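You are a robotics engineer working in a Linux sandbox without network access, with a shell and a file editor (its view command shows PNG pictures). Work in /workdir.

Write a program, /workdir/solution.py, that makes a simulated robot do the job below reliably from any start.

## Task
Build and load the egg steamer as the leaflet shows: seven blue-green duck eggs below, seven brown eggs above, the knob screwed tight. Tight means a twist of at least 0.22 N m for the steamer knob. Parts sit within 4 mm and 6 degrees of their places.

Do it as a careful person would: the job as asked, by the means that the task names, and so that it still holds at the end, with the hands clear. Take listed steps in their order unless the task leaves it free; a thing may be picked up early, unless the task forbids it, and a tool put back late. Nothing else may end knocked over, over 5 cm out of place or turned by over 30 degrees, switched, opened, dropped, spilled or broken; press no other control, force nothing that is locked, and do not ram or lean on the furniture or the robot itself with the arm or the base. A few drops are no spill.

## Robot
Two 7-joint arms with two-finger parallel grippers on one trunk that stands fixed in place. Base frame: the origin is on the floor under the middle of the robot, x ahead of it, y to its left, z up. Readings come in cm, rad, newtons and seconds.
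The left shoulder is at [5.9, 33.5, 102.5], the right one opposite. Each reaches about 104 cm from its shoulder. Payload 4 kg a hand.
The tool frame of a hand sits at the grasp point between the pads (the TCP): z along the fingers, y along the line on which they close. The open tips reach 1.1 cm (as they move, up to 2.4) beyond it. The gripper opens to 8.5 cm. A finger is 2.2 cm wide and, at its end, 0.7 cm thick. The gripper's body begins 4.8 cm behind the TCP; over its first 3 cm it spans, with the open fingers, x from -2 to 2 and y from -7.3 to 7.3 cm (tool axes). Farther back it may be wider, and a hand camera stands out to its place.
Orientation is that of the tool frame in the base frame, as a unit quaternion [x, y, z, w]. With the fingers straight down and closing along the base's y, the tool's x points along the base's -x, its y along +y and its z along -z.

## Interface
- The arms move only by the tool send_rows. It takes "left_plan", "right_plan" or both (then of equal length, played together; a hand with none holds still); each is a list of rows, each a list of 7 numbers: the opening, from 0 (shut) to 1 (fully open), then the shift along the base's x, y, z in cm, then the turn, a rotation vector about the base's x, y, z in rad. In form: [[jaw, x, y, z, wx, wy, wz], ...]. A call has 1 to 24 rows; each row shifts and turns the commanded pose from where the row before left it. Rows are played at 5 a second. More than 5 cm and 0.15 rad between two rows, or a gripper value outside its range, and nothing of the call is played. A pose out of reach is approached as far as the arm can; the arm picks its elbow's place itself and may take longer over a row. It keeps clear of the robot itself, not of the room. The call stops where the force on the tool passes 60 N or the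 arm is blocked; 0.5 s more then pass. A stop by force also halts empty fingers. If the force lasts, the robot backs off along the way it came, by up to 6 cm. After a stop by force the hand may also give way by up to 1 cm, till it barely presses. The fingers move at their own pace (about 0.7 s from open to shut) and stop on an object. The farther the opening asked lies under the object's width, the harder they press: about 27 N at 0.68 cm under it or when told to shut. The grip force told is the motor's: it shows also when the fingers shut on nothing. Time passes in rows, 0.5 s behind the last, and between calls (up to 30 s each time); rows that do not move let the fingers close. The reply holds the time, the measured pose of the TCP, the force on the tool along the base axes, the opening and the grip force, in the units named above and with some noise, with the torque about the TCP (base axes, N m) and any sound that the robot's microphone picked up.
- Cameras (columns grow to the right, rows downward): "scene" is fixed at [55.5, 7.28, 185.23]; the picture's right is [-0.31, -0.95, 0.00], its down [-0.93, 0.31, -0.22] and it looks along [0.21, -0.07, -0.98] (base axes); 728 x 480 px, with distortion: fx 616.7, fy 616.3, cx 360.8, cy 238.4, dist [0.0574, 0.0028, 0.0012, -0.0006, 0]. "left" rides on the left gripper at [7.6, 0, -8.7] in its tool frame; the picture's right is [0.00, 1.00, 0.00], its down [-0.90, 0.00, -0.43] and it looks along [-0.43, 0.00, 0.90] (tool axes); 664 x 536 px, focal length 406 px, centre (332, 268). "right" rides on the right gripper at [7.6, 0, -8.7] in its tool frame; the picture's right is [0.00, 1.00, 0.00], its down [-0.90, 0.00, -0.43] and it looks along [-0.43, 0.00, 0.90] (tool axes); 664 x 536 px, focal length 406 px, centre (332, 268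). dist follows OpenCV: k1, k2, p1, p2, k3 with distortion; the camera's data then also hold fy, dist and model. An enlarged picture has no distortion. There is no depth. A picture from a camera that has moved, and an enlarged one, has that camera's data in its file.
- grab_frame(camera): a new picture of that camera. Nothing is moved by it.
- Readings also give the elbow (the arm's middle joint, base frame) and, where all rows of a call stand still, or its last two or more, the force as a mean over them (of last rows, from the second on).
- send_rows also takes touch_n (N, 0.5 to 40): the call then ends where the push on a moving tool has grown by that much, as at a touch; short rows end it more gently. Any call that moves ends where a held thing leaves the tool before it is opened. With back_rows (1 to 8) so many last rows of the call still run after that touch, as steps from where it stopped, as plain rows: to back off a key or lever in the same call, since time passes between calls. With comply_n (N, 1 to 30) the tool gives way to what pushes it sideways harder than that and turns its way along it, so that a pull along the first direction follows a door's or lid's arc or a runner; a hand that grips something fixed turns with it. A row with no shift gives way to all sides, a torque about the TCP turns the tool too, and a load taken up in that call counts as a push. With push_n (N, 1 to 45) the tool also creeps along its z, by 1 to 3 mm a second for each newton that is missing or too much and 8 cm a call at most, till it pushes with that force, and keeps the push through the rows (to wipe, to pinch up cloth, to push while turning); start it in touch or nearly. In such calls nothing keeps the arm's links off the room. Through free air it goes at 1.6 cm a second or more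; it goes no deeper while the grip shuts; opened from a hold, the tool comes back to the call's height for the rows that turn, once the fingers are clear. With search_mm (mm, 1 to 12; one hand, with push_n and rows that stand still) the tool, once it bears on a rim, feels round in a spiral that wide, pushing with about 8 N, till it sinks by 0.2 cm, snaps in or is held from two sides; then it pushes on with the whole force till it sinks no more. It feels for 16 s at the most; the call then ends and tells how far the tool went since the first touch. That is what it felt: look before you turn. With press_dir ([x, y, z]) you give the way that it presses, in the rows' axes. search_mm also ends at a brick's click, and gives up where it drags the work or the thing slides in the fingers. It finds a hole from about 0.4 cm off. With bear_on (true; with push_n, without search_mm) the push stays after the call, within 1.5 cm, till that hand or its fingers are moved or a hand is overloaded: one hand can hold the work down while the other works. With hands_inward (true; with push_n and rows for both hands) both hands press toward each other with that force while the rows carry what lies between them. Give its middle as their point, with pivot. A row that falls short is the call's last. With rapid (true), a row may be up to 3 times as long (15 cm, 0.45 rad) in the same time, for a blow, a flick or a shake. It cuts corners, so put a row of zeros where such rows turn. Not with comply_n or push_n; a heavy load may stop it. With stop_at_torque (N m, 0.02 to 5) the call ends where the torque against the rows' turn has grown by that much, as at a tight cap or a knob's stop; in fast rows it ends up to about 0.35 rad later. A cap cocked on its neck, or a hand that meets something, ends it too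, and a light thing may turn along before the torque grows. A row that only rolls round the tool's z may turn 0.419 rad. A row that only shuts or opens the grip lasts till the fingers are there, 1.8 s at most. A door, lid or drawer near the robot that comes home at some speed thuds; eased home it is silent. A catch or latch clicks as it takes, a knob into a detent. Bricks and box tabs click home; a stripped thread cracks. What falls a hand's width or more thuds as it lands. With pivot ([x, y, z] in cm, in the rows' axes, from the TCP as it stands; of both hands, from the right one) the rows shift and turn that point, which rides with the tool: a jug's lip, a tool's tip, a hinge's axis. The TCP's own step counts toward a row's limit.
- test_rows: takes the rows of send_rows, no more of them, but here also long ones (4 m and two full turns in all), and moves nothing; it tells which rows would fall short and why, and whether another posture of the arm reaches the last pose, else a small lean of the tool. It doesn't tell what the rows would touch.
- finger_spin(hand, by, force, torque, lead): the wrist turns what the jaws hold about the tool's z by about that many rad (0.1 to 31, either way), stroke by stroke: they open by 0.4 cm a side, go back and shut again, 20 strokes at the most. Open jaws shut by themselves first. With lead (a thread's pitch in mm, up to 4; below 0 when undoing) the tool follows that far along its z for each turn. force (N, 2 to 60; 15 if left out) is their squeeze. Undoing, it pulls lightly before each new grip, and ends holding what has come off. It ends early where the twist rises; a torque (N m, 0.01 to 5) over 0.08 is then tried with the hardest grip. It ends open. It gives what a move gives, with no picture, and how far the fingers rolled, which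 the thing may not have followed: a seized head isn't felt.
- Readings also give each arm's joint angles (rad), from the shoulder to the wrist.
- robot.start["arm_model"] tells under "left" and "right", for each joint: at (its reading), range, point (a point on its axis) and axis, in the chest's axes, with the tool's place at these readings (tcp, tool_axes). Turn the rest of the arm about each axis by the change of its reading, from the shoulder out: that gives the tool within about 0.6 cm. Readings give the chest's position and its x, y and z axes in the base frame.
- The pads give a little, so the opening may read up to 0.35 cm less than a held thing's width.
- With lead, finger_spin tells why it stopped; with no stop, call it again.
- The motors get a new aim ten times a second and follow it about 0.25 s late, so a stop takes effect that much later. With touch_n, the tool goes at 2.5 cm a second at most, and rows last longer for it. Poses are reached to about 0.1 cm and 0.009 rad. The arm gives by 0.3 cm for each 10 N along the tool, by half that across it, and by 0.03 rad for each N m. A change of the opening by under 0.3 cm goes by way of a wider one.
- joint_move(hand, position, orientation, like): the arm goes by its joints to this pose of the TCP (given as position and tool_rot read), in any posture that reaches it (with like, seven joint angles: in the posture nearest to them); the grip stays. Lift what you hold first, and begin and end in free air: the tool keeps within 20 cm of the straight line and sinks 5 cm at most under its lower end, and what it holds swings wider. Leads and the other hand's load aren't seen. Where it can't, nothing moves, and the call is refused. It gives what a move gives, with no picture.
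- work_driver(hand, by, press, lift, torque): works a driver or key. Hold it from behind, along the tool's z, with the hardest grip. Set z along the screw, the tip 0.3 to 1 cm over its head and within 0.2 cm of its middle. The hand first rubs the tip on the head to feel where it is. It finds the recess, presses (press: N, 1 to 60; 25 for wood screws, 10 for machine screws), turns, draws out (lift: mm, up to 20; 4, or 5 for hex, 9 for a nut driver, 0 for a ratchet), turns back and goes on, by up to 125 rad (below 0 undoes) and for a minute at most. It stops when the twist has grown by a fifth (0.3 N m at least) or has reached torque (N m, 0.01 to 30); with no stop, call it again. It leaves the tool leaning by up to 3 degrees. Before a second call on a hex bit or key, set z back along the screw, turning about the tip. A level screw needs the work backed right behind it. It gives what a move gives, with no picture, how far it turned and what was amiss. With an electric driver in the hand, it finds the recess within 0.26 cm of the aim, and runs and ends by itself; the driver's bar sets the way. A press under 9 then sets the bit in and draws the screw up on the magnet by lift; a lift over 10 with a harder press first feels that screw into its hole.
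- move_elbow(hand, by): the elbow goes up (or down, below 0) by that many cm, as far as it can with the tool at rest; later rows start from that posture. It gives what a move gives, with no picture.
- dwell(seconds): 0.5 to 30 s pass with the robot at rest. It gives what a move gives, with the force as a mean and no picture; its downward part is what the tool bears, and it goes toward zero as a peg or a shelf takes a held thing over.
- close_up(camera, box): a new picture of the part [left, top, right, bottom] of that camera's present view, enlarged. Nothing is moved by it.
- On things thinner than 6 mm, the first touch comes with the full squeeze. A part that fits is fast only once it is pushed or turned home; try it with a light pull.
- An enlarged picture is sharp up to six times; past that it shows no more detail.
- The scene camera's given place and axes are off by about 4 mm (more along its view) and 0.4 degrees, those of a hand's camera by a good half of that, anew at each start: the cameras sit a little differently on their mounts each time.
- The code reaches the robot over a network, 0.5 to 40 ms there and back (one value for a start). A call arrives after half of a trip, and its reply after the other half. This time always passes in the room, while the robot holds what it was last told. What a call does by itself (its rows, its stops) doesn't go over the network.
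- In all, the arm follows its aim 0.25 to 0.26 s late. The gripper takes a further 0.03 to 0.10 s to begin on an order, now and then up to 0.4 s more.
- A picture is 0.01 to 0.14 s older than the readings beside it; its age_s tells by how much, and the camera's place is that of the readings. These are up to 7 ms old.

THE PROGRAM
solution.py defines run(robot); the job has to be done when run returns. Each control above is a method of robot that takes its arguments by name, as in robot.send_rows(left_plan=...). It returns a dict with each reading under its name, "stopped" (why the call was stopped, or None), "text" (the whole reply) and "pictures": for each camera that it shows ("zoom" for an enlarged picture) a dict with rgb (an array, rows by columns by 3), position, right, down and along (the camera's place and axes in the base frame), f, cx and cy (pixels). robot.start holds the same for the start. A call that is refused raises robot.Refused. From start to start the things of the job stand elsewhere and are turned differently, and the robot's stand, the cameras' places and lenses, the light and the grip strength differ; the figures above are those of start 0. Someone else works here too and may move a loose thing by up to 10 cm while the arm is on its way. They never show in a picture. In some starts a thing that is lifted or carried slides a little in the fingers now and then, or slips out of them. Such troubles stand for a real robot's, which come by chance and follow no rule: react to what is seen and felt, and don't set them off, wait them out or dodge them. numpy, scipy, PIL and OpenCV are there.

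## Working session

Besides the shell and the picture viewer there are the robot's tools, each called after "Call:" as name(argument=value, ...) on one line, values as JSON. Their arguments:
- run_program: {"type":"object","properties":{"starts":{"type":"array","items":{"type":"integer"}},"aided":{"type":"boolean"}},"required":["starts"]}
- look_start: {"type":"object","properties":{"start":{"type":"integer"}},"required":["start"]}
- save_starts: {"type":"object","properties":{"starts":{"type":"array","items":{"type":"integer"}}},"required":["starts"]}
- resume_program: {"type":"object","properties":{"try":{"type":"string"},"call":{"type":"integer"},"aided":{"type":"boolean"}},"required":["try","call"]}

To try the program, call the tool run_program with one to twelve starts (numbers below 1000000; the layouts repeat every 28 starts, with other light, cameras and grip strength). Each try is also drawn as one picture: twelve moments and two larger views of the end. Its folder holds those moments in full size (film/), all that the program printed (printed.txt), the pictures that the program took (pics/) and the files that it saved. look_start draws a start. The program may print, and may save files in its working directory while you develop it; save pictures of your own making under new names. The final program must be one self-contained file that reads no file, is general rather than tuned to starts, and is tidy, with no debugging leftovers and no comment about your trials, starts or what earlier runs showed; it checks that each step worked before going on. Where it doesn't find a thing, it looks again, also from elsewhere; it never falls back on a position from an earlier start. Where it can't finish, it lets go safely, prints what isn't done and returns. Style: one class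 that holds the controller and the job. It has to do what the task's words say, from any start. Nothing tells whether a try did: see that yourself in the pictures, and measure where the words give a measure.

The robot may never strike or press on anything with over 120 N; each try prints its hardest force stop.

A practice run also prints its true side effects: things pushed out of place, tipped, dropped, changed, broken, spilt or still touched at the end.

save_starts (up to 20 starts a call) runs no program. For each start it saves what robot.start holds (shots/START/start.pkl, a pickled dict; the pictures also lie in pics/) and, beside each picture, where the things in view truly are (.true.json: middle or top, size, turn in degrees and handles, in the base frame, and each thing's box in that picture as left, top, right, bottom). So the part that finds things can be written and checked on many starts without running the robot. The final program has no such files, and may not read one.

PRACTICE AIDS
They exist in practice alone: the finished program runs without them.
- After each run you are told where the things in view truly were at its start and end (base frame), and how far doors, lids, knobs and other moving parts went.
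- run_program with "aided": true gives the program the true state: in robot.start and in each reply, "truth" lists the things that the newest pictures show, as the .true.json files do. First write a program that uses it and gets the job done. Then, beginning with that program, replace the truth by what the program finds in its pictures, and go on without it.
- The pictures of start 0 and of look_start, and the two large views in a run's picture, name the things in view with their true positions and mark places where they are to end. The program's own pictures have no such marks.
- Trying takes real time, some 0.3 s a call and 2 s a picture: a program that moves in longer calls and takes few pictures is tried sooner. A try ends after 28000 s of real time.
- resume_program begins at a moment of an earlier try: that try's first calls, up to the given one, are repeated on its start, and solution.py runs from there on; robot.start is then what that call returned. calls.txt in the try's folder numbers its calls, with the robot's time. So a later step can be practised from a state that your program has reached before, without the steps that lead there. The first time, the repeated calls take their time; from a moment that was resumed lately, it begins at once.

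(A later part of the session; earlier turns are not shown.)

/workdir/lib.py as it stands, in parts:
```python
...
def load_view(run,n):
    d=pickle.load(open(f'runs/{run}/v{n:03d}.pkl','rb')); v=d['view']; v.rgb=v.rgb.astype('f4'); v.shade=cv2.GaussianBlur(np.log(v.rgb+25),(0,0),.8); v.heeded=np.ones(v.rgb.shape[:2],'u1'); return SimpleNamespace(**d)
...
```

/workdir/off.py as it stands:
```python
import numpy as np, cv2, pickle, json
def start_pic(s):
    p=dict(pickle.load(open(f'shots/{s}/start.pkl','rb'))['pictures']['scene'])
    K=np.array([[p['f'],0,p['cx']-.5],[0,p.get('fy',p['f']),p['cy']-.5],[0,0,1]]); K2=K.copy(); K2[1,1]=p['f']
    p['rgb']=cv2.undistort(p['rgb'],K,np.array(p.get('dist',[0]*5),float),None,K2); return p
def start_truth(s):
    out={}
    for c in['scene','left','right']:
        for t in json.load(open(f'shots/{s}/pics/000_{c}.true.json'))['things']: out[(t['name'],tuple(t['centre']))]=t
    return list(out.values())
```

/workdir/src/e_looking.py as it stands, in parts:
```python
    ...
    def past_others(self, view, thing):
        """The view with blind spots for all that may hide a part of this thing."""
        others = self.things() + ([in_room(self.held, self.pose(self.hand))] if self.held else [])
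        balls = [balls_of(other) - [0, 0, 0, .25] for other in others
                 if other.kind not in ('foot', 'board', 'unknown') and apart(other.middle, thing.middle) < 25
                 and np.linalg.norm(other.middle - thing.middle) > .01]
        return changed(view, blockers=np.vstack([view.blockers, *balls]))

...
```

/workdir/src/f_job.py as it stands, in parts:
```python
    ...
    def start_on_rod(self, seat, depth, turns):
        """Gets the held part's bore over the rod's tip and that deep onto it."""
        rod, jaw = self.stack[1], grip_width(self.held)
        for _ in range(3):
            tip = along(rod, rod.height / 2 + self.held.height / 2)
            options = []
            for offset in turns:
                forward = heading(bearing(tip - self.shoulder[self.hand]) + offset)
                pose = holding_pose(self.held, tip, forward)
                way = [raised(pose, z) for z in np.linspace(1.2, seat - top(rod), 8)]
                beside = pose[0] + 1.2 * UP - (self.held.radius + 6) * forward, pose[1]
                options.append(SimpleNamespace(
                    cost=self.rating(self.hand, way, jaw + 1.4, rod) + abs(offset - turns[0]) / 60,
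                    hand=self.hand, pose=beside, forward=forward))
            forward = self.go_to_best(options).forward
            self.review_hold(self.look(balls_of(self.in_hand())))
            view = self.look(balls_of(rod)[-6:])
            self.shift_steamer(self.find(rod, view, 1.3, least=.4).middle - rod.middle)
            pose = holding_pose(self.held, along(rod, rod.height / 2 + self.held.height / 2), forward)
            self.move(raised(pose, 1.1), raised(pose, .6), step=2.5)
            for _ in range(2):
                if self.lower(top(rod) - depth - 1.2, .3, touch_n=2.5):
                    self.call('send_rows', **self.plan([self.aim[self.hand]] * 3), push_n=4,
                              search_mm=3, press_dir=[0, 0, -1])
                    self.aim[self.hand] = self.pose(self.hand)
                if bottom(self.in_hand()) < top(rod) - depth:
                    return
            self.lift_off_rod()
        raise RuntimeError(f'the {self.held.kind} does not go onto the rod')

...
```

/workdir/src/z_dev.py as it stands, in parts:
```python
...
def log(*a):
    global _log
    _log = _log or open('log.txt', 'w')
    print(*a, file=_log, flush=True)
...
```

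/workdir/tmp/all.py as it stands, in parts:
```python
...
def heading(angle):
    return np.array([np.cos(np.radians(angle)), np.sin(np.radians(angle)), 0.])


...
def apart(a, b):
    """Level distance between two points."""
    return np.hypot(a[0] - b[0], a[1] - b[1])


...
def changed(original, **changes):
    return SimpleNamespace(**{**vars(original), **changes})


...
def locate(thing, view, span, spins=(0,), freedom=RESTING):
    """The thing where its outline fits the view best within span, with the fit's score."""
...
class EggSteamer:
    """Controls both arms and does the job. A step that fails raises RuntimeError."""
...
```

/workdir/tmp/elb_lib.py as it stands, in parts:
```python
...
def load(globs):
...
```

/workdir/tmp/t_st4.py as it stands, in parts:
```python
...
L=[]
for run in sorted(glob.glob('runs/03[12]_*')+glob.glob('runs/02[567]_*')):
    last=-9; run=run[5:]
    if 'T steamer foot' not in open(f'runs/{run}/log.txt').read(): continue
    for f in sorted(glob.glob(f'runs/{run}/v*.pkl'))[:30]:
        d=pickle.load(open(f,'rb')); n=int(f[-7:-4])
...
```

Call:
run_program(starts=[200,203,204,206,207,208,197,205], aided=true)

```text
start 200: the program ran to its end; ended at 250 s after 116 calls; force stops 0; side effects: none; picture: runs/035_start200/film.png
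truly, at the start (base frame, cm): steamer foot middle [76.3, 8.9, 83.1], turned -94.0 degrees; short spacer middle [61.0, 6.1, 75.9], turned -43.0 degrees; duck egg middle [57.7, 45.9, 77.8], turned 9.0 degrees; duck egg middle [57.7, 39.7, 77.8], turned -9.0 degrees; duck egg middle [57.7, 33.5, 77.8], turned 9.0 degrees; duck egg middle [57.7, 27.3, 77.8], turned 24.0 degrees; duck egg middle [63.3, 42.8, 77.9], turned 6.0 degrees; duck egg middle [63.3, 36.6, 77.8], turned 180.0 degrees; duck egg middle [63.3, 30.4, 77.9], turned -6.0 degrees; egg plate middle [82.7, 33.7, 75.0], turned -72.0 degrees; long spacer middle [53.1, 15.9, 74.9], turned -88.0 degrees; hen egg middle [60.5, -7.9, 77.4], turned 88.0 degrees; hen egg middle [60.3, -14.1, 77.5], turned -45.0 degrees; hen egg middle [60.1, -20.3, 77.5], turned 41.0 degrees; hen egg middle [59.9, -26.5, 77.4], turned -148.0 degrees; hen egg middle [66.0, -11.2, 77.5], turned 18.0 degrees
truly, at the end (base frame, cm): steamer foot middle [76.3, 8.9, 83.1], turned -94.0 degrees; short spacer middle [61.0, 6.1, 75.9], turned -43.0 degrees; duck egg middle [57.7, 45.9, 77.8], turned 9.0 degrees; duck egg middle [57.7, 39.7, 77.8], turned -9.0 degrees; duck egg middle [57.7, 33.5, 77.8], turned 9.0 degrees; duck egg middle [57.7, 27.3, 77.8], turned 24.0 degrees; duck egg middle [63.3, 42.8, 77.9], turned 6.0 degrees; duck egg middle [63.3, 36.6, 77.8], turned 180.0 degrees; duck egg middle [63.3, 30.4, 77.9], turned -6.0 degrees; egg plate middle [82.7, 33.7, 75.0], turned -72.0 degrees; long spacer middle [53.1, 15.9, 74.9], turned -88.0 degrees; hen egg middle [60.5, -7.9, 77.4], turned 88.0 degrees; hen egg middle [60.3, -14.1, 77.5], turned -45.0 degrees; hen egg middle [60.1, -20.3, 77.5], turned 41.0 degrees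; hen egg middle [59.9, -26.5, 77.4], turned -148.0 degrees; hen egg middle [66.0, -11.2, 77.5], turned 18.0 degrees
stopped for development

start 203: the program ran to its end; ended at 272 s after 119 calls; force stops 0; side effects: none; picture: runs/035_start203/film.png
truly, at the start (base frame, cm): steamer foot middle [75.0, -3.9, 83.1], turned -88.0 degrees; short spacer middle [60.6, 7.2, 75.1], turned 148.0 degrees; duck egg middle [57.4, 32.1, 77.8], turned 7.0 degrees; duck egg middle [57.2, 25.9, 77.8], turned -11.0 degrees; duck egg middle [57.0, 19.7, 77.8], turned 7.0 degrees; duck egg middle [56.8, 13.5, 77.8], turned 22.0 degrees; duck egg middle [62.9, 28.8, 77.9], turned 4.0 degrees; duck egg middle [62.7, 22.6, 77.8], turned 178.0 degrees; duck egg middle [62.5, 16.4, 77.9], turned -8.0 degrees; egg plate middle [82.5, 24.9, 75.0], turned 23.0 degrees; long spacer middle [59.8, 2.4, 77.5], turned -24.0 degrees; hen egg middle [64.0, -25.5, 77.4], turned 90.0 degrees; hen egg middle [64.0, -31.7, 77.5], turned -43.0 degrees; hen egg middle [64.0, -37.9, 77.5], turned 43.0 degrees; hen egg middle [64.0, -44.1, 77.4], turned -147.0 degrees; hen egg middle [69.6, -28.6, 77.5], turned 20.0 degrees
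truly, at the end (base frame, cm): steamer foot middle [75.0, -3.9, 83.1], turned -88.0 degrees; short spacer middle [60.6, 7.2, 75.1], turned 148.0 degrees; duck egg middle [57.4, 32.1, 77.8], turned 7.0 degrees; duck egg middle [57.2, 25.9, 77.8], turned -11.0 degrees; duck egg middle [57.0, 19.7, 77.8], turned 7.0 degrees; duck egg middle [56.8, 13.5, 77.8], turned 22.0 degrees; duck egg middle [62.9, 28.8, 77.9], turned 4.0 degrees; duck egg middle [62.7, 22.6, 77.8], turned 178.0 degrees; duck egg middle [62.5, 16.4, 77.9], turned -8.0 degrees; egg plate middle [82.5, 24.9, 75.0], turned 23.0 degrees; long spacer middle [59.8, 2.4, 77.5], turned -24.0 degrees; hen egg middle [64.0, -25.5, 77.4], turned 90.0 degrees; hen egg middle [64.0, -31.7, 77.5], turned -43.0 degrees; hen egg middle [64.0, -37.9, 77.5], turned 43.0 degrees; hen egg middle [64.0, -44.1, 77.4], turned -147.0 degrees; hen egg middle [69.6, -28.6, 77.5], turned 20.0 degrees
stopped for development

start 204: the program ran to its end; ended at 238 s after 108 calls; force stops 0; side effects: none; picture: runs/035_start204/film.png
truly, at the start (base frame, cm): steamer foot middle [80.9, -5.8, 83.1], turned -85.0 degrees; short spacer middle [59.0, -6.6, 75.9], turned 32.0 degrees; duck egg middle [58.1, 25.8, 77.8], turned 9.0 degrees; duck egg middle [58.1, 19.6, 77.8], turned -9.0 degrees; duck egg middle [58.1, 13.4, 77.8], turned 9.0 degrees; duck egg middle [58.1, 7.2, 77.8], turned 24.0 degrees; duck egg middle [63.7, 22.7, 77.9], turned 6.0 degrees; duck egg middle [63.7, 16.5, 77.8], turned 180.0 degrees; duck egg middle [63.7, 10.3, 77.9], turned -6.0 degrees; egg plate middle [79.6, 21.7, 75.0], turned 7.0 degrees; long spacer middle [64.1, 33.1, 76.7], turned -16.0 degrees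; hen egg middle [58.0, -30.7, 77.4], turned 92.0 degrees; hen egg middle [58.2, -36.9, 77.5], turned -41.0 degrees; hen egg middle [58.4, -43.1, 77.5], turned 45.0 degrees; hen egg middle [58.7, -49.3, 77.4], turned -144.0 degrees; hen egg middle [63.7, -33.6, 77.5], turned 22.0 degrees
truly, at the end (base frame, cm): steamer foot middle [80.9, -5.8, 83.1], turned -85.0 degrees; short spacer middle [59.0, -6.6, 75.9], turned 32.0 degrees; duck egg middle [58.1, 25.8, 77.8], turned 9.0 degrees; duck egg middle [58.1, 19.6, 77.8], turned -9.0 degrees; duck egg middle [58.1, 13.4, 77.8], turned 9.0 degrees; duck egg middle [58.1, 7.2, 77.8], turned 24.0 degrees; duck egg middle [63.7, 22.7, 77.9], turned 6.0 degrees; duck egg middle [63.7, 16.5, 77.8], turned 180.0 degrees; duck egg middle [63.7, 10.3, 77.9], turned -6.0 degrees; egg plate middle [79.6, 21.7, 75.0], turned 7.0 degrees; long spacer middle [64.1, 33.1, 76.7], turned -16.0 degrees; hen egg middle [58.0, -30.7, 77.4], turned 92.0 degrees; hen egg middle [58.2, -36.9, 77.5], turned -41.0 degrees; hen egg middle [58.4, -43.1, 77.5], turned 45.0 degrees; hen egg middle [58.7, -49.3, 77.4], turned -144.0 degrees; hen egg middle [63.7, -33.6, 77.5], turned 22.0 degrees
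stopped for development

start 206: the program ran to its end; ended at 246 s after 112 calls; force stops 0; side effects: none; picture: runs/035_start206/film.png
truly, at the start (base frame, cm): steamer foot middle [79.8, -5.6, 83.1], turned -94.0 degrees; short spacer middle [65.4, 4.0, 75.1], turned 50.0 degrees; duck egg middle [55.6, 34.8, 77.8], turned 10.0 degrees; duck egg middle [55.8, 28.6, 77.8], turned -8.0 degrees; duck egg middle [55.9, 22.4, 77.8], turned 10.0 degrees; duck egg middle [56.0, 16.2, 77.8], turned 25.0 degrees; duck egg middle [61.3, 31.8, 77.9], turned 8.0 degrees; duck egg middle [61.4, 25.6, 77.8], turned -179.0 degrees; duck egg middle [61.5, 19.4, 77.9], turned -5.0 degrees; egg plate middle [79.5, 28.8, 75.0], turned -79.0 degrees; long spacer middle [54.5, 9.9, 76.7], turned -17.0 degrees; hen egg middle [62.5, -23.7, 77.4], turned 82.0 degrees; hen egg middle [61.7, -29.8, 77.5], turned -51.0 degrees; hen egg middle [60.9, -36.0, 77.5], turned 35.0 degrees; hen egg middle [60.0, -42.1, 77.4], turned -154.0 degrees; hen egg middle [67.7, -27.5, 77.5], turned 12.0 degrees
truly, at the end (base frame, cm): steamer foot middle [79.8, -5.6, 83.1], turned -94.0 degrees; short spacer middle [65.4, 4.0, 75.1], turned 50.0 degrees; duck egg middle [55.6, 34.8, 77.8], turned 10.0 degrees; duck egg middle [55.8, 28.6, 77.8], turned -8.0 degrees; duck egg middle [55.9, 22.4, 77.8], turned 10.0 degrees; duck egg middle [56.0, 16.2, 77.8], turned 25.0 degrees; duck egg middle [61.3, 31.8, 77.9], turned 8.0 degrees; duck egg middle [61.4, 25.6, 77.8], turned -179.0 degrees; duck egg middle [61.5, 19.4, 77.9], turned -5.0 degrees; egg plate middle [79.5, 28.8, 75.0], turned -79.0 degrees; long spacer middle [54.5, 9.9, 76.7], turned -17.0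 degrees; hen egg middle [62.5, -23.7, 77.4], turned 82.0 degrees; hen egg middle [61.7, -29.8, 77.5], turned -51.0 degrees; hen egg middle [60.9, -36.0, 77.5], turned 35.0 degrees; hen egg middle [66.0, -39.8, 77.5], turned -27.0 degrees; egg plate middle [88.5, -29.0, 75.0], turned 179.0 degrees
stopped for development

start 207: the program ran to its end; ended at 241 s after 108 calls; force stops 0; side effects: none; picture: runs/035_start207/film.png
truly, at the start (base frame, cm): steamer foot middle [76.7, 0.6, 83.1], turned -177.0 degrees; short spacer middle [62.5, 6.8, 74.9], turned -89.0 degrees; duck egg middle [61.8, 39.8, 77.8], turned 8.0 degrees; duck egg middle [61.7, 33.6, 77.8], turned -10.0 degrees; duck egg middle [61.6, 27.4, 77.8], turned 8.0 degrees; duck egg middle [61.5, 21.2, 77.8], turned 23.0 degrees; duck egg middle [67.3, 36.6, 77.9], turned 6.0 degrees; duck egg middle [67.2, 30.4, 77.8], turned 179.0 degrees; duck egg middle [67.1, 24.2, 77.9], turned -7.0 degrees; egg plate middle [87.2, 28.7, 75.0], turned 6.0 degrees; long spacer middle [63.1, -4.8, 76.7], turned 17.0 degrees; hen egg middle [56.7, -19.8, 77.4], turned 94.0 degrees; hen egg middle [57.2, -26.0, 77.5], turned -38.0 degrees; hen egg middle [57.7, -32.2, 77.5], turned 48.0 degrees; hen egg middle [58.2, -38.3, 77.4], turned -142.0 degrees; hen egg middle [62.5, -22.4, 77.5], turned 24.0 degrees
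truly, at the end (base frame, cm): steamer foot middle [76.7, 0.6, 83.1], turned -177.0 degrees; short spacer middle [62.5, 6.8, 74.9], turned -89.0 degrees; duck egg middle [61.8, 39.8, 77.8], turned 8.0 degrees; duck egg middle [61.7, 33.6, 77.8], turned -10.0 degrees; duck egg middle [61.6, 27.4, 77.8], turned 8.0 degrees; duck egg middle [61.5, 21.2, 77.8], turned 23.0 degrees; duck egg middle [67.3, 36.6, 77.9], turned 6.0 degrees; duck egg middle [67.2, 30.4, 77.8], turned 179.0 degrees; duck egg middle [67.1, 24.2, 77.9], turned -7.0 degrees; egg plate middle [87.2, 28.7, 75.0], turned 6.0 degrees; long spacer middle [63.1, -4.8, 76.7], turned 17.0 degrees; hen egg middle [56.7, -19.8, 77.4], turned 94.0 degrees; hen egg middle [57.2, -26.0, 77.5], turned -38.0 degrees; hen egg middle [57.7, -32.2, 77.5], turned 48.0 degrees; hen egg middle [58.2, -38.3, 77.4], turned -142.0 degrees; hen egg middle [62.5, -22.4, 77.5], turned 24.0 degrees
stopped for development

start 208: the program ran to its end; ended at 258 s after 104 calls; force stops 0; side effects: none; picture: runs/035_start208/film.png
truly, at the start (base frame, cm): steamer foot middle [74.1, 7.3, 83.1], turned -89.0 degrees; short spacer middle [54.5, -8.8, 75.1], turned 33.0 degrees; duck egg middle [58.1, 40.8, 77.8], turned 9.0 degrees; duck egg middle [58.1, 34.6, 77.8], turned -9.0 degrees; duck egg middle [58.1, 28.4, 77.8], turned 9.0 degrees; duck egg middle [58.1, 22.2, 77.8], turned 24.0 degrees; duck egg middle [63.7, 37.7, 77.9], turned 6.0 degrees; duck egg middle [63.7, 31.5, 77.8], turned 180.0 degrees; duck egg middle [63.7, 25.3, 77.9], turned -6.0 degrees; egg plate middle [79.5, 29.5, 75.0], turned -90.0 degrees; long spacer middle [51.3, 11.5, 76.7], turned 110.0 degrees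; hen egg middle [59.0, -16.1, 77.4], turned 92.0 degrees; hen egg middle [59.2, -22.3, 77.5], turned -41.0 degrees; hen egg middle [59.4, -28.5, 77.5], turned 45.0 degrees; hen egg middle [59.6, -34.7, 77.4], turned -144.0 degrees; hen egg middle [64.7, -19.0, 77.5], turned 22.0 degrees
truly, at the end (base frame, cm): steamer foot middle [74.1, 7.3, 83.1], turned -89.0 degrees; short spacer middle [54.5, -8.8, 75.1], turned 33.0 degrees; duck egg middle [58.1, 40.8, 77.8], turned 9.0 degrees; duck egg middle [58.1, 34.6, 77.8], turned -9.0 degrees; duck egg middle [58.1, 28.4, 77.8], turned 9.0 degrees; duck egg middle [58.1, 22.2, 77.8], turned 24.0 degrees; duck egg middle [63.7, 37.7, 77.9], turned 6.0 degrees; duck egg middle [63.7, 31.5, 77.8], turned 180.0 degrees; duck egg middle [63.7, 25.3, 77.9], turned -6.0 degrees; egg plate middle [79.5, 29.5, 75.0], turned -90.0 degrees; long spacer middle [51.3, 11.5, 76.7], turned 110.0 degrees; hen egg middle [59.0, -16.1, 77.4], turned 92.0 degrees; hen egg middle [59.2, -22.3, 77.5], turned -41.0 degrees; hen egg middle [59.4, -28.5, 77.5], turned 45.0 degrees; hen egg middle [59.6, -34.7, 77.4], turned -144.0 degrees; hen egg middle [64.7, -19.0, 77.5], turned 22.0 degrees
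stopped for development

start 197: the program ran to its end; ended at 229 s after 113 calls; force stops 0; side effects: none; picture: runs/035_start197/film.png
truly, at the start (base frame, cm): steamer foot middle [75.8, 3.0, 83.1], turned -89.0 degrees; short spacer middle [71.8, 19.9, 75.1], turned 1.0 degrees; duck egg middle [58.1, 38.6, 77.8], turned 9.0 degrees; duck egg middle [58.1, 32.4, 77.8], turned -9.0 degrees; duck egg middle [58.2, 26.2, 77.8], turned 9.0 degrees; duck egg middle [58.3, 20.0, 77.8], turned 24.0 degrees; duck egg middle [63.7, 35.6, 77.9], turned 7.0 degrees; duck egg middle [63.8, 29.4, 77.8], turned -180.0 degrees; duck egg middle [63.8, 23.2, 77.9], turned -6.0 degrees; egg plate middle [81.1, 41.5, 75.0], turned 110.0 degrees; long spacer middle [54.7, 8.2, 76.7], turned 16.0 degrees; hen egg middle [55.8, -12.5, 77.4], turned 90.0 degrees; hen egg middle [55.8, -18.7, 77.5], turned -43.0 degrees; hen egg middle [55.9, -24.9, 77.5], turned 43.0 degrees; hen egg middle [55.9, -31.1, 77.4], turned -146.0 degrees; hen egg middle [61.4, -15.5, 77.5], turned 20.0 degrees
truly, at the end (base frame, cm): steamer foot middle [82.7, -2.6, 83.1], turned -89.0 degrees; short spacer middle [71.8, 19.9, 75.1], turned 1.0 degrees; duck egg middle [58.1, 38.6, 77.8], turned 9.0 degrees; duck egg middle [58.1, 32.4, 77.8], turned -9.0 degrees; duck egg middle [58.2, 26.2, 77.8], turned 9.0 degrees; duck egg middle [58.3, 20.0, 77.8], turned 24.0 degrees; duck egg middle [63.7, 35.6, 77.9], turned 7.0 degrees; duck egg middle [63.8, 29.4, 77.8], turned -180.0 degrees; duck egg middle [63.8, 23.2, 77.9], turned -6.0 degrees; egg plate middle [81.1, 41.5, 75.0], turned 110.0 degrees; long spacer middle [54.7, 8.2, 76.7], turned 16.0 degrees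; hen egg middle [55.8, -12.5, 77.4], turned 90.0 degrees; hen egg middle [55.8, -18.7, 77.5], turned -43.0 degrees; hen egg middle [55.9, -24.9, 77.5], turned 43.0 degrees; hen egg middle [55.9, -31.1, 77.4], turned -146.0 degrees; hen egg middle [61.4, -15.5, 77.5], turned 20.0 degrees
stopped for development

start 205: the program ran to its end; ended at 217 s after 103 calls; force stops 0; side effects: none; picture: runs/035_start205/film.png
truly, at the start (base frame, cm): steamer foot middle [84.4, -5.5, 83.1], turned -82.0 degrees; short spacer middle [69.2, -9.5, 75.9], turned -132.0 degrees; duck egg middle [63.1, 30.8, 77.8], turned 9.0 degrees; duck egg middle [63.1, 24.6, 77.8], turned -9.0 degrees; duck egg middle [63.1, 18.4, 77.8], turned 9.0 degrees; duck egg middle [63.1, 12.2, 77.8], turned 24.0 degrees; duck egg middle [68.7, 27.7, 77.9], turned 6.0 degrees; duck egg middle [68.7, 21.5, 77.8], turned 180.0 degrees; duck egg middle [68.7, 15.3, 77.9], turned -6.0 degrees; egg plate middle [84.6, 24.3, 75.0], turned 85.0 degrees; long spacer middle [59.9, -12.9, 76.7], turned -147.0 degrees; hen egg middle [64.2, -22.9, 77.4], turned 91.0 degrees; hen egg middle [64.4, -29.1, 77.5], turned -42.0 degrees; hen egg middle [64.5, -35.3, 77.5], turned 44.0 degrees; hen egg middle [64.6, -41.5, 77.4], turned -145.0 degrees; hen egg middle [69.9, -25.9, 77.5], turned 21.0 degrees
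truly, at the end (base frame, cm): steamer foot middle [84.4, -5.5, 83.1], turned -82.0 degrees; short spacer middle [69.2, -9.5, 75.9], turned -132.0 degrees; duck egg middle [63.1, 30.8, 77.8], turned 9.0 degrees; duck egg middle [63.1, 24.6, 77.8], turned -9.0 degrees; duck egg middle [63.1, 18.4, 77.8], turned 9.0 degrees; duck egg middle [63.1, 12.2, 77.8], turned 24.0 degrees; duck egg middle [68.7, 27.7, 77.9], turned 6.0 degrees; duck egg middle [68.7, 21.5, 77.8], turned 180.0 degrees; duck egg middle [68.7, 15.3, 77.9], turned -6.0 degrees; egg plate middle [84.6, 24.3, 75.0], turned 85.0 degrees; long spacer middle [59.9, -12.9, 76.7], turned -147.0 degrees; hen egg middle [64.2, -22.9, 77.4], turned 91.0 degrees; hen egg middle [64.4, -29.1, 77.5], turned -42.0 degrees; hen egg middle [64.5, -35.3, 77.5], turned 44.0 degrees; hen egg middle [69.9, -25.9, 77.5], turned 21.0 degrees; hen egg middle [70.1, -38.3, 77.5], turned -19.0 degrees
stopped for development
```

```bash
cd /workdir && ./sv 035; cat > el <<'E'
#!/usr/bin/env python3
# el RUNPREFIX : the elbows' outermost places against the bounds
import sys, re, glob
for d in sorted(glob.glob(f'/workdir/runs/{sys.argv[1]}*')):
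    t = open(d + '/log.txt').read()
    b = re.findall(r"'left': np.float64\((.*?)\), 'right': np.float64\((.*?)\)", t)[-1]
    e = [(m[0], [float(x) for x in m[1].split()]) for m in re.findall(r' (l|r) n=\d+ .* e\[(.*?)\]', t)]
    print(d.split('/')[-1], 'bounds', b, 'left max', max(v[1] for h, v in e if h == 'l'), 'right max', max(-v[1] for h, v in e if h == 'r'), 'low', min(v[2] for h, v in e), 'NO WAY', t.count('NO WAY'), 'elbow moves', t.count(' move_ '), 'joint', t.count(' joint '), 'leant', t.count('leant on'), 'trouble', t.count('TROUBLE'))
E
chmod +x el; ./el 035; ./el 031; cat runs/0{2,3}*/log.txt | grep "find rod" | awk '{print $4}' | sort -n | head -12 | tr '\n' ' '; cat runs/0{2,3}*/log.txt | grep -c "find rod"
```

```text
197:  NO WAY right 38. -43. 98. 0. -0. -0. | long 54.8 8.2 76.7 L0.4 0.81 | knob 72.5 -16.3 75.2 L0.0 0.81 | sleeve 53.9 5.3 75.1 L90.0 0.81 | short 71.7 19.8 75.1 L0.0 0.81 | eggs 27
200:  NO WAY right 38. -43. 98. 0. -0. -0. |  NO WAY left 38. 43. 98. 0. -0. -0. |  NO WAY left 44.93 16.58 83.13 25.43 65. | knob 53.9 20.6 75.2 L0.0 0.68 | sleeve 52.6 7.6 76.2 L0.0 0.9 |  NO WAY left 38. 43. 98. 0. -0. -0. |  NO WAY left 43.07 12.56 83.03 19.46 65. | long 53.1 15.8 74.9 L90.0 0.73 | short 61.0 6.1 75.8 L1.2 0.83 | eggs 27
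203: knob 53.4 -5.1 75.2 L0.0 0.77 | long 59.8 2.5 77.5 L0.3 0.78 |  NO WAY left 56.36 16.11 84.33 -65.92 65 | short 60.6 7.3 75.0 L0.6 0.82 | sleeve 63.4 -19.5 76.2 L0.0 0.87 | eggs 27
204: knob 56.0 -22.0 75.5 L34.5 0.81 |  NO WAY right 38. -43. 98. 0. -0. -0. | short 59.0 -6.7 75.9 L0.0 0.85 | long 64.1 33.1 76.8 L0.0 0.73 | sleeve 76.7 -28.8 76.2 L0.0 0.9 | eggs 27
205: sleeve 57.2 14.6 76.2 L0.0 0.92 | knob 58.6 -7.8 75.2 L0.0 0.8 | long 59.9 -12.8 76.7 L0.5 0.78 | short 69.3 -9.5 75.9 L0.0 0.84 | eggs 27
206:  NO WAY right 38. -43. 98. 0. -0. -0. | sleeve 76.2 13.8 76.2 L0.0 0.91 | knob 53.6 -16.2 75.2 L0.0 0.74 | long 54.5 9.8 76.8 L0.0 0.76 | short 65.4 3.9 75.1 L0.0 0.82 | eggs 27
207:  NO WAY right 38. -43. 98. 0. -0. -0. | knob 53.2 -4.2 75.2 L0.0 0.78 | sleeve 52.7 1.4 76.1 L0.5 0.86 | long 63.1 -4.7 76.6 L0.1 0.8 | short 62.5 6.8 74.9 L90.0 0.7 | eggs 27
208:  NO WAY right 38. -43. 98. 0. -0. -0. | knob 56.9 5.0 76.0 L0.0 0.83 | short 54.5 -8.8 75.0 L1.0 0.85 | sleeve 59.0 -10.0 76.2 L0.0 0.96 |  NO WAY left 38. 43. 98. 0. -0. -0. | long 51.2 11.5 76.7 L0.4 0.82 | eggs 27
035_start197 bounds ('77.75', '66.0') left max 67.0 right max 60.0 low 111.0 NO WAY 1 elbow moves 7 joint 4 leant 0 trouble 0
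035_start200 bounds ('77.75', '61.0') left max 70.0 right max 37.0 low 108.0 NO WAY 5 elbow moves 6 joint 8 leant 0 trouble 0
035_start203 bounds ('65.75', '75.75') left max 55.0 right max 67.0 low 123.0 NO WAY 1 elbow moves 15 joint 8 leant 0 trouble 0
035_start204 bounds ('60.75', '78.0') left max 53.0 right max 69.0 low 105.0 NO WAY 1 elbow moves 8 joint 6 leant 0 trouble 0
035_start205 bounds ('65.75', '78.0') left max 43.0 right max 70.0 low 112.0 NO WAY 0 elbow moves 6 joint 5 leant 0 trouble 0
035_start206 bounds ('65.75', '78.0') left max 44.0 right max 55.0 low 113.0 NO WAY 1 elbow moves 8 joint 6 leant 0 trouble 0
035_start207 bounds ('70.75', '71.0') left max 60.0 right max 57.0 low 108.0 NO WAY 1 elbow moves 6 joint 7 leant 0 trouble 0
035_start208 bounds ('77.75', '66.25') left max 67.0 right max 36.0 low 108.0 NO WAY 2 elbow moves 4 joint 8 leant 0 trouble 0
031_start168 bounds ('72.75', '72.75') left max 66.0 right max 64.0 low 99.0 NO WAY 0 elbow moves 3 joint 10 leant 0 trouble 0
031_start169 bounds ('79.75', '68.0') left max 67.0 right max 63.0 low 107.0 NO WAY 1 elbow moves 3 joint 9 leant 0 trouble 1
031_start170 bounds ('79.75', '68.0') left max 66.0 right max 63.0 low 110.0 NO WAY 0 elbow moves 2 joint 11 leant 0 trouble 0
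031_start171 bounds ('72.75', '73.0') left max 65.0 right max 66.0 low 110.0 NO WAY 1 elbow moves 1 joint 10 leant 0 trouble 1
031_start173 bounds ('78.25', '67.75') left max 69.0 right max 58.0 low 105.0 NO WAY 0 elbow moves 2 joint 12 leant 0 trouble 1
031_start174 bounds ('79.75', '68.0') left max 67.0 right max 64.0 low 102.0 NO WAY 1 elbow moves 5 joint 10 leant 0 trouble 0
0.52 0.53 0.54 0.55 0.56 0.57 0.57 0.58 0.58 0.59 0.60 0.61 144
```

```bash
cd /workdir && cat > tmp/t_rodfp.py <<'E'
from lib import *
from multiprocessing import Pool
def job(a):
    run,n=a; d=load_view(run,n)
    J=EggSteamer.__new__(EggSteamer); J.stack=d.stack; J.loose=d.loose; J.held=d.held; J.hand='left'; J.pose=lambda h: d.pose
    rod=d.stack[1]; v=J.past_others(d.view,rod); real=locate(rod,v,1.3)
    out=[]
    for a in range(0,360,45):
        r=changed(rod,middle=real.middle+2.6*heading(a)); f=locate(r,v,1.3)
        if apart(f.middle,real.middle)>.7: out.append(f.score)
    return d.held.kind,len(d.stack),real.score,max(out,default=0),out
L=[]
for run in sorted(glob.glob('runs/03[12]_*')):
    for f in sorted(glob.glob(f'{run}/v*.pkl')):
        d=pickle.load(open(f,'rb'))
        if d['held'] and d['balls'] is not None and len(d['balls'])==6 and abs(d['balls'][-1,2]-91.86)<.05: L.append((run[5:],int(f[-7:-4])))
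with Pool(2) as p: R=p.map(job,L)
for k in range(2,8):
    S=[r for r in R if r[1]==k]; o=np.concatenate([r[4] for r in S])
    print(S[0][0],'real',np.sort([r[2] for r in S]),'false pct',np.percentile(o,[50,90,100]),(o>.4).mean().round(2))
E
time ./py tmp/t_rodfp.py
```

```text
short spacer real [0.68 0.73 0.75 0.75 0.76 0.76 0.77 0.77 0.79 0.82] false pct [0.17 0.27 0.47] 0.03
plate real [0.73 0.75 0.77 0.78 0.79 0.81 0.81 0.83 0.84 0.85] false pct [0.14 0.28 0.34] 0.0
long spacer real [0.63 0.67 0.72 0.73 0.76 0.78 0.78 0.79 0.81] false pct [0.19 0.26 0.58] 0.01
plate real [0.52 0.58 0.62 0.65 0.65 0.67 0.72 0.74 0.79] false pct [0.25 0.39 0.51] 0.06
sleeve real [0.67 0.75 0.81 0.83 0.84 0.85 0.85 0.87] false pct [0.21 0.41 0.45] 0.14
knob real [0.82 0.84 0.87 0.88 0.88 0.88 0.95 0.96] false pct [0.22 0.3  0.38] 0.0
real	0m42.393s
user	1m6.052s
sys	0m8.714s
```

```bash
cd /workdir && sed -i 's/self.find(rod, view, 1.3, least=.4)/self.find(rod, view, 1.3, least=.45)/' src/f_job.py && cat src/[a-w]_*.py > tmp/final.py && awk 'length>100{print FILENAME":"FNR": "length": "$0}' src/[a-w]_*.py; python3 - <<'E'
import ast,re,collections
s=open('/workdir/tmp/final.py').read()
t=ast.parse(s)
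names=[n.name for n in ast.walk(t) if isinstance(n,(ast.FunctionDef,ast.ClassDef))]
for n in t.body:
    if isinstance(n,ast.Assign):
        for x in ast.walk(n.targets[0]):
            if isinstance(x,ast.Name): names.append(x.id)
print([n for n in names if len(re.findall(r'\b'+n+r'\b',s))<2])
print(len(s.split('\n')))
E
python3 -m pyflakes tmp/final.py; python3 -m pycodestyle --max-line-length=100 tmp/final.py | head -20
```

```text
src/a_geometry.py:72: 105: GRIPS = {'short spacer': ((52, 60, 68), (1.2, .8), .8), 'long spacer': ((52, 60, 42, 68), (1.2, .8), .8),
src/b_vision.py:238: 102:     found = moved(thing, fit(lambda x: [(view, moved(thing, x)) for view in views], freedom, reaches))
src/c_survey.py:72: 106:             flat = best_of([flat, *(fitted(changed(flat, frame=spin(angle) @ flat.frame), [view], TUMBLED,
src/c_survey.py:73: 109:                                            [1.5, 1.2, .9, .6, .4, .25, .15, .1]) for angle in (0, 17, -17))])
src/c_survey.py:136: 105:     tipped = [changed(part, frame=turn(angle * hinge) @ part.frame) for angle in np.linspace(-.3, .3, 5)]
src/c_survey.py:140: 113:     found = fitted(changed(tipped[which], middle=part.middle + shifts[where]), views, TUMBLED, [.3, .2, .15, .1])
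src/c_survey.py:142: 105:         level = resting(part.kind, found.middle, 90 * is_lying(found), bearing(found.frame[:, 2]), floor)
src/e_looking.py:26: 109:                  if other.kind not in ('foot', 'board', 'unknown') and apart(other.middle, thing.middle) < 25
src/e_looking.py:83: 103:         self.room = depth_in(np.any([colour_masks(view, TABLE_HEIGHT)['table'] for view in halves], 0))
src/e_looking.py:101: 102:                     or any(same(thing, other) and other.score > thing.score for other in self.loose)):
src/e_looking.py:139: 106:             [locate(egg, self.past_others(view, egg), .4, freedom=IN_HAND).score for view in views]) > .5}
src/e_looking.py:187: 104:         views = first, close_view(changed(speck, middle=(speck.middle + readings[0].middle) / 2), first)
src/f_job.py:37: 106:         thing = self.find(grasp.seen_as, view, 1.2, (0, -4, 4), least=.4 if is_lying(grasp.thing) else .5)
src/f_job.py:127: 102:             pose = holding_pose(self.held, along(rod, rod.height / 2 + self.held.height / 2), forward)
src/f_job.py:206: 106:             cost = self.rating(hand, [pose, backed(pose, 2), raised(pose, 3)], grip_width(self.held) + .5)
['run', '__init__']
1550
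python3.13: No module named pyflakes
python3.13: No module named pycodestyle
```

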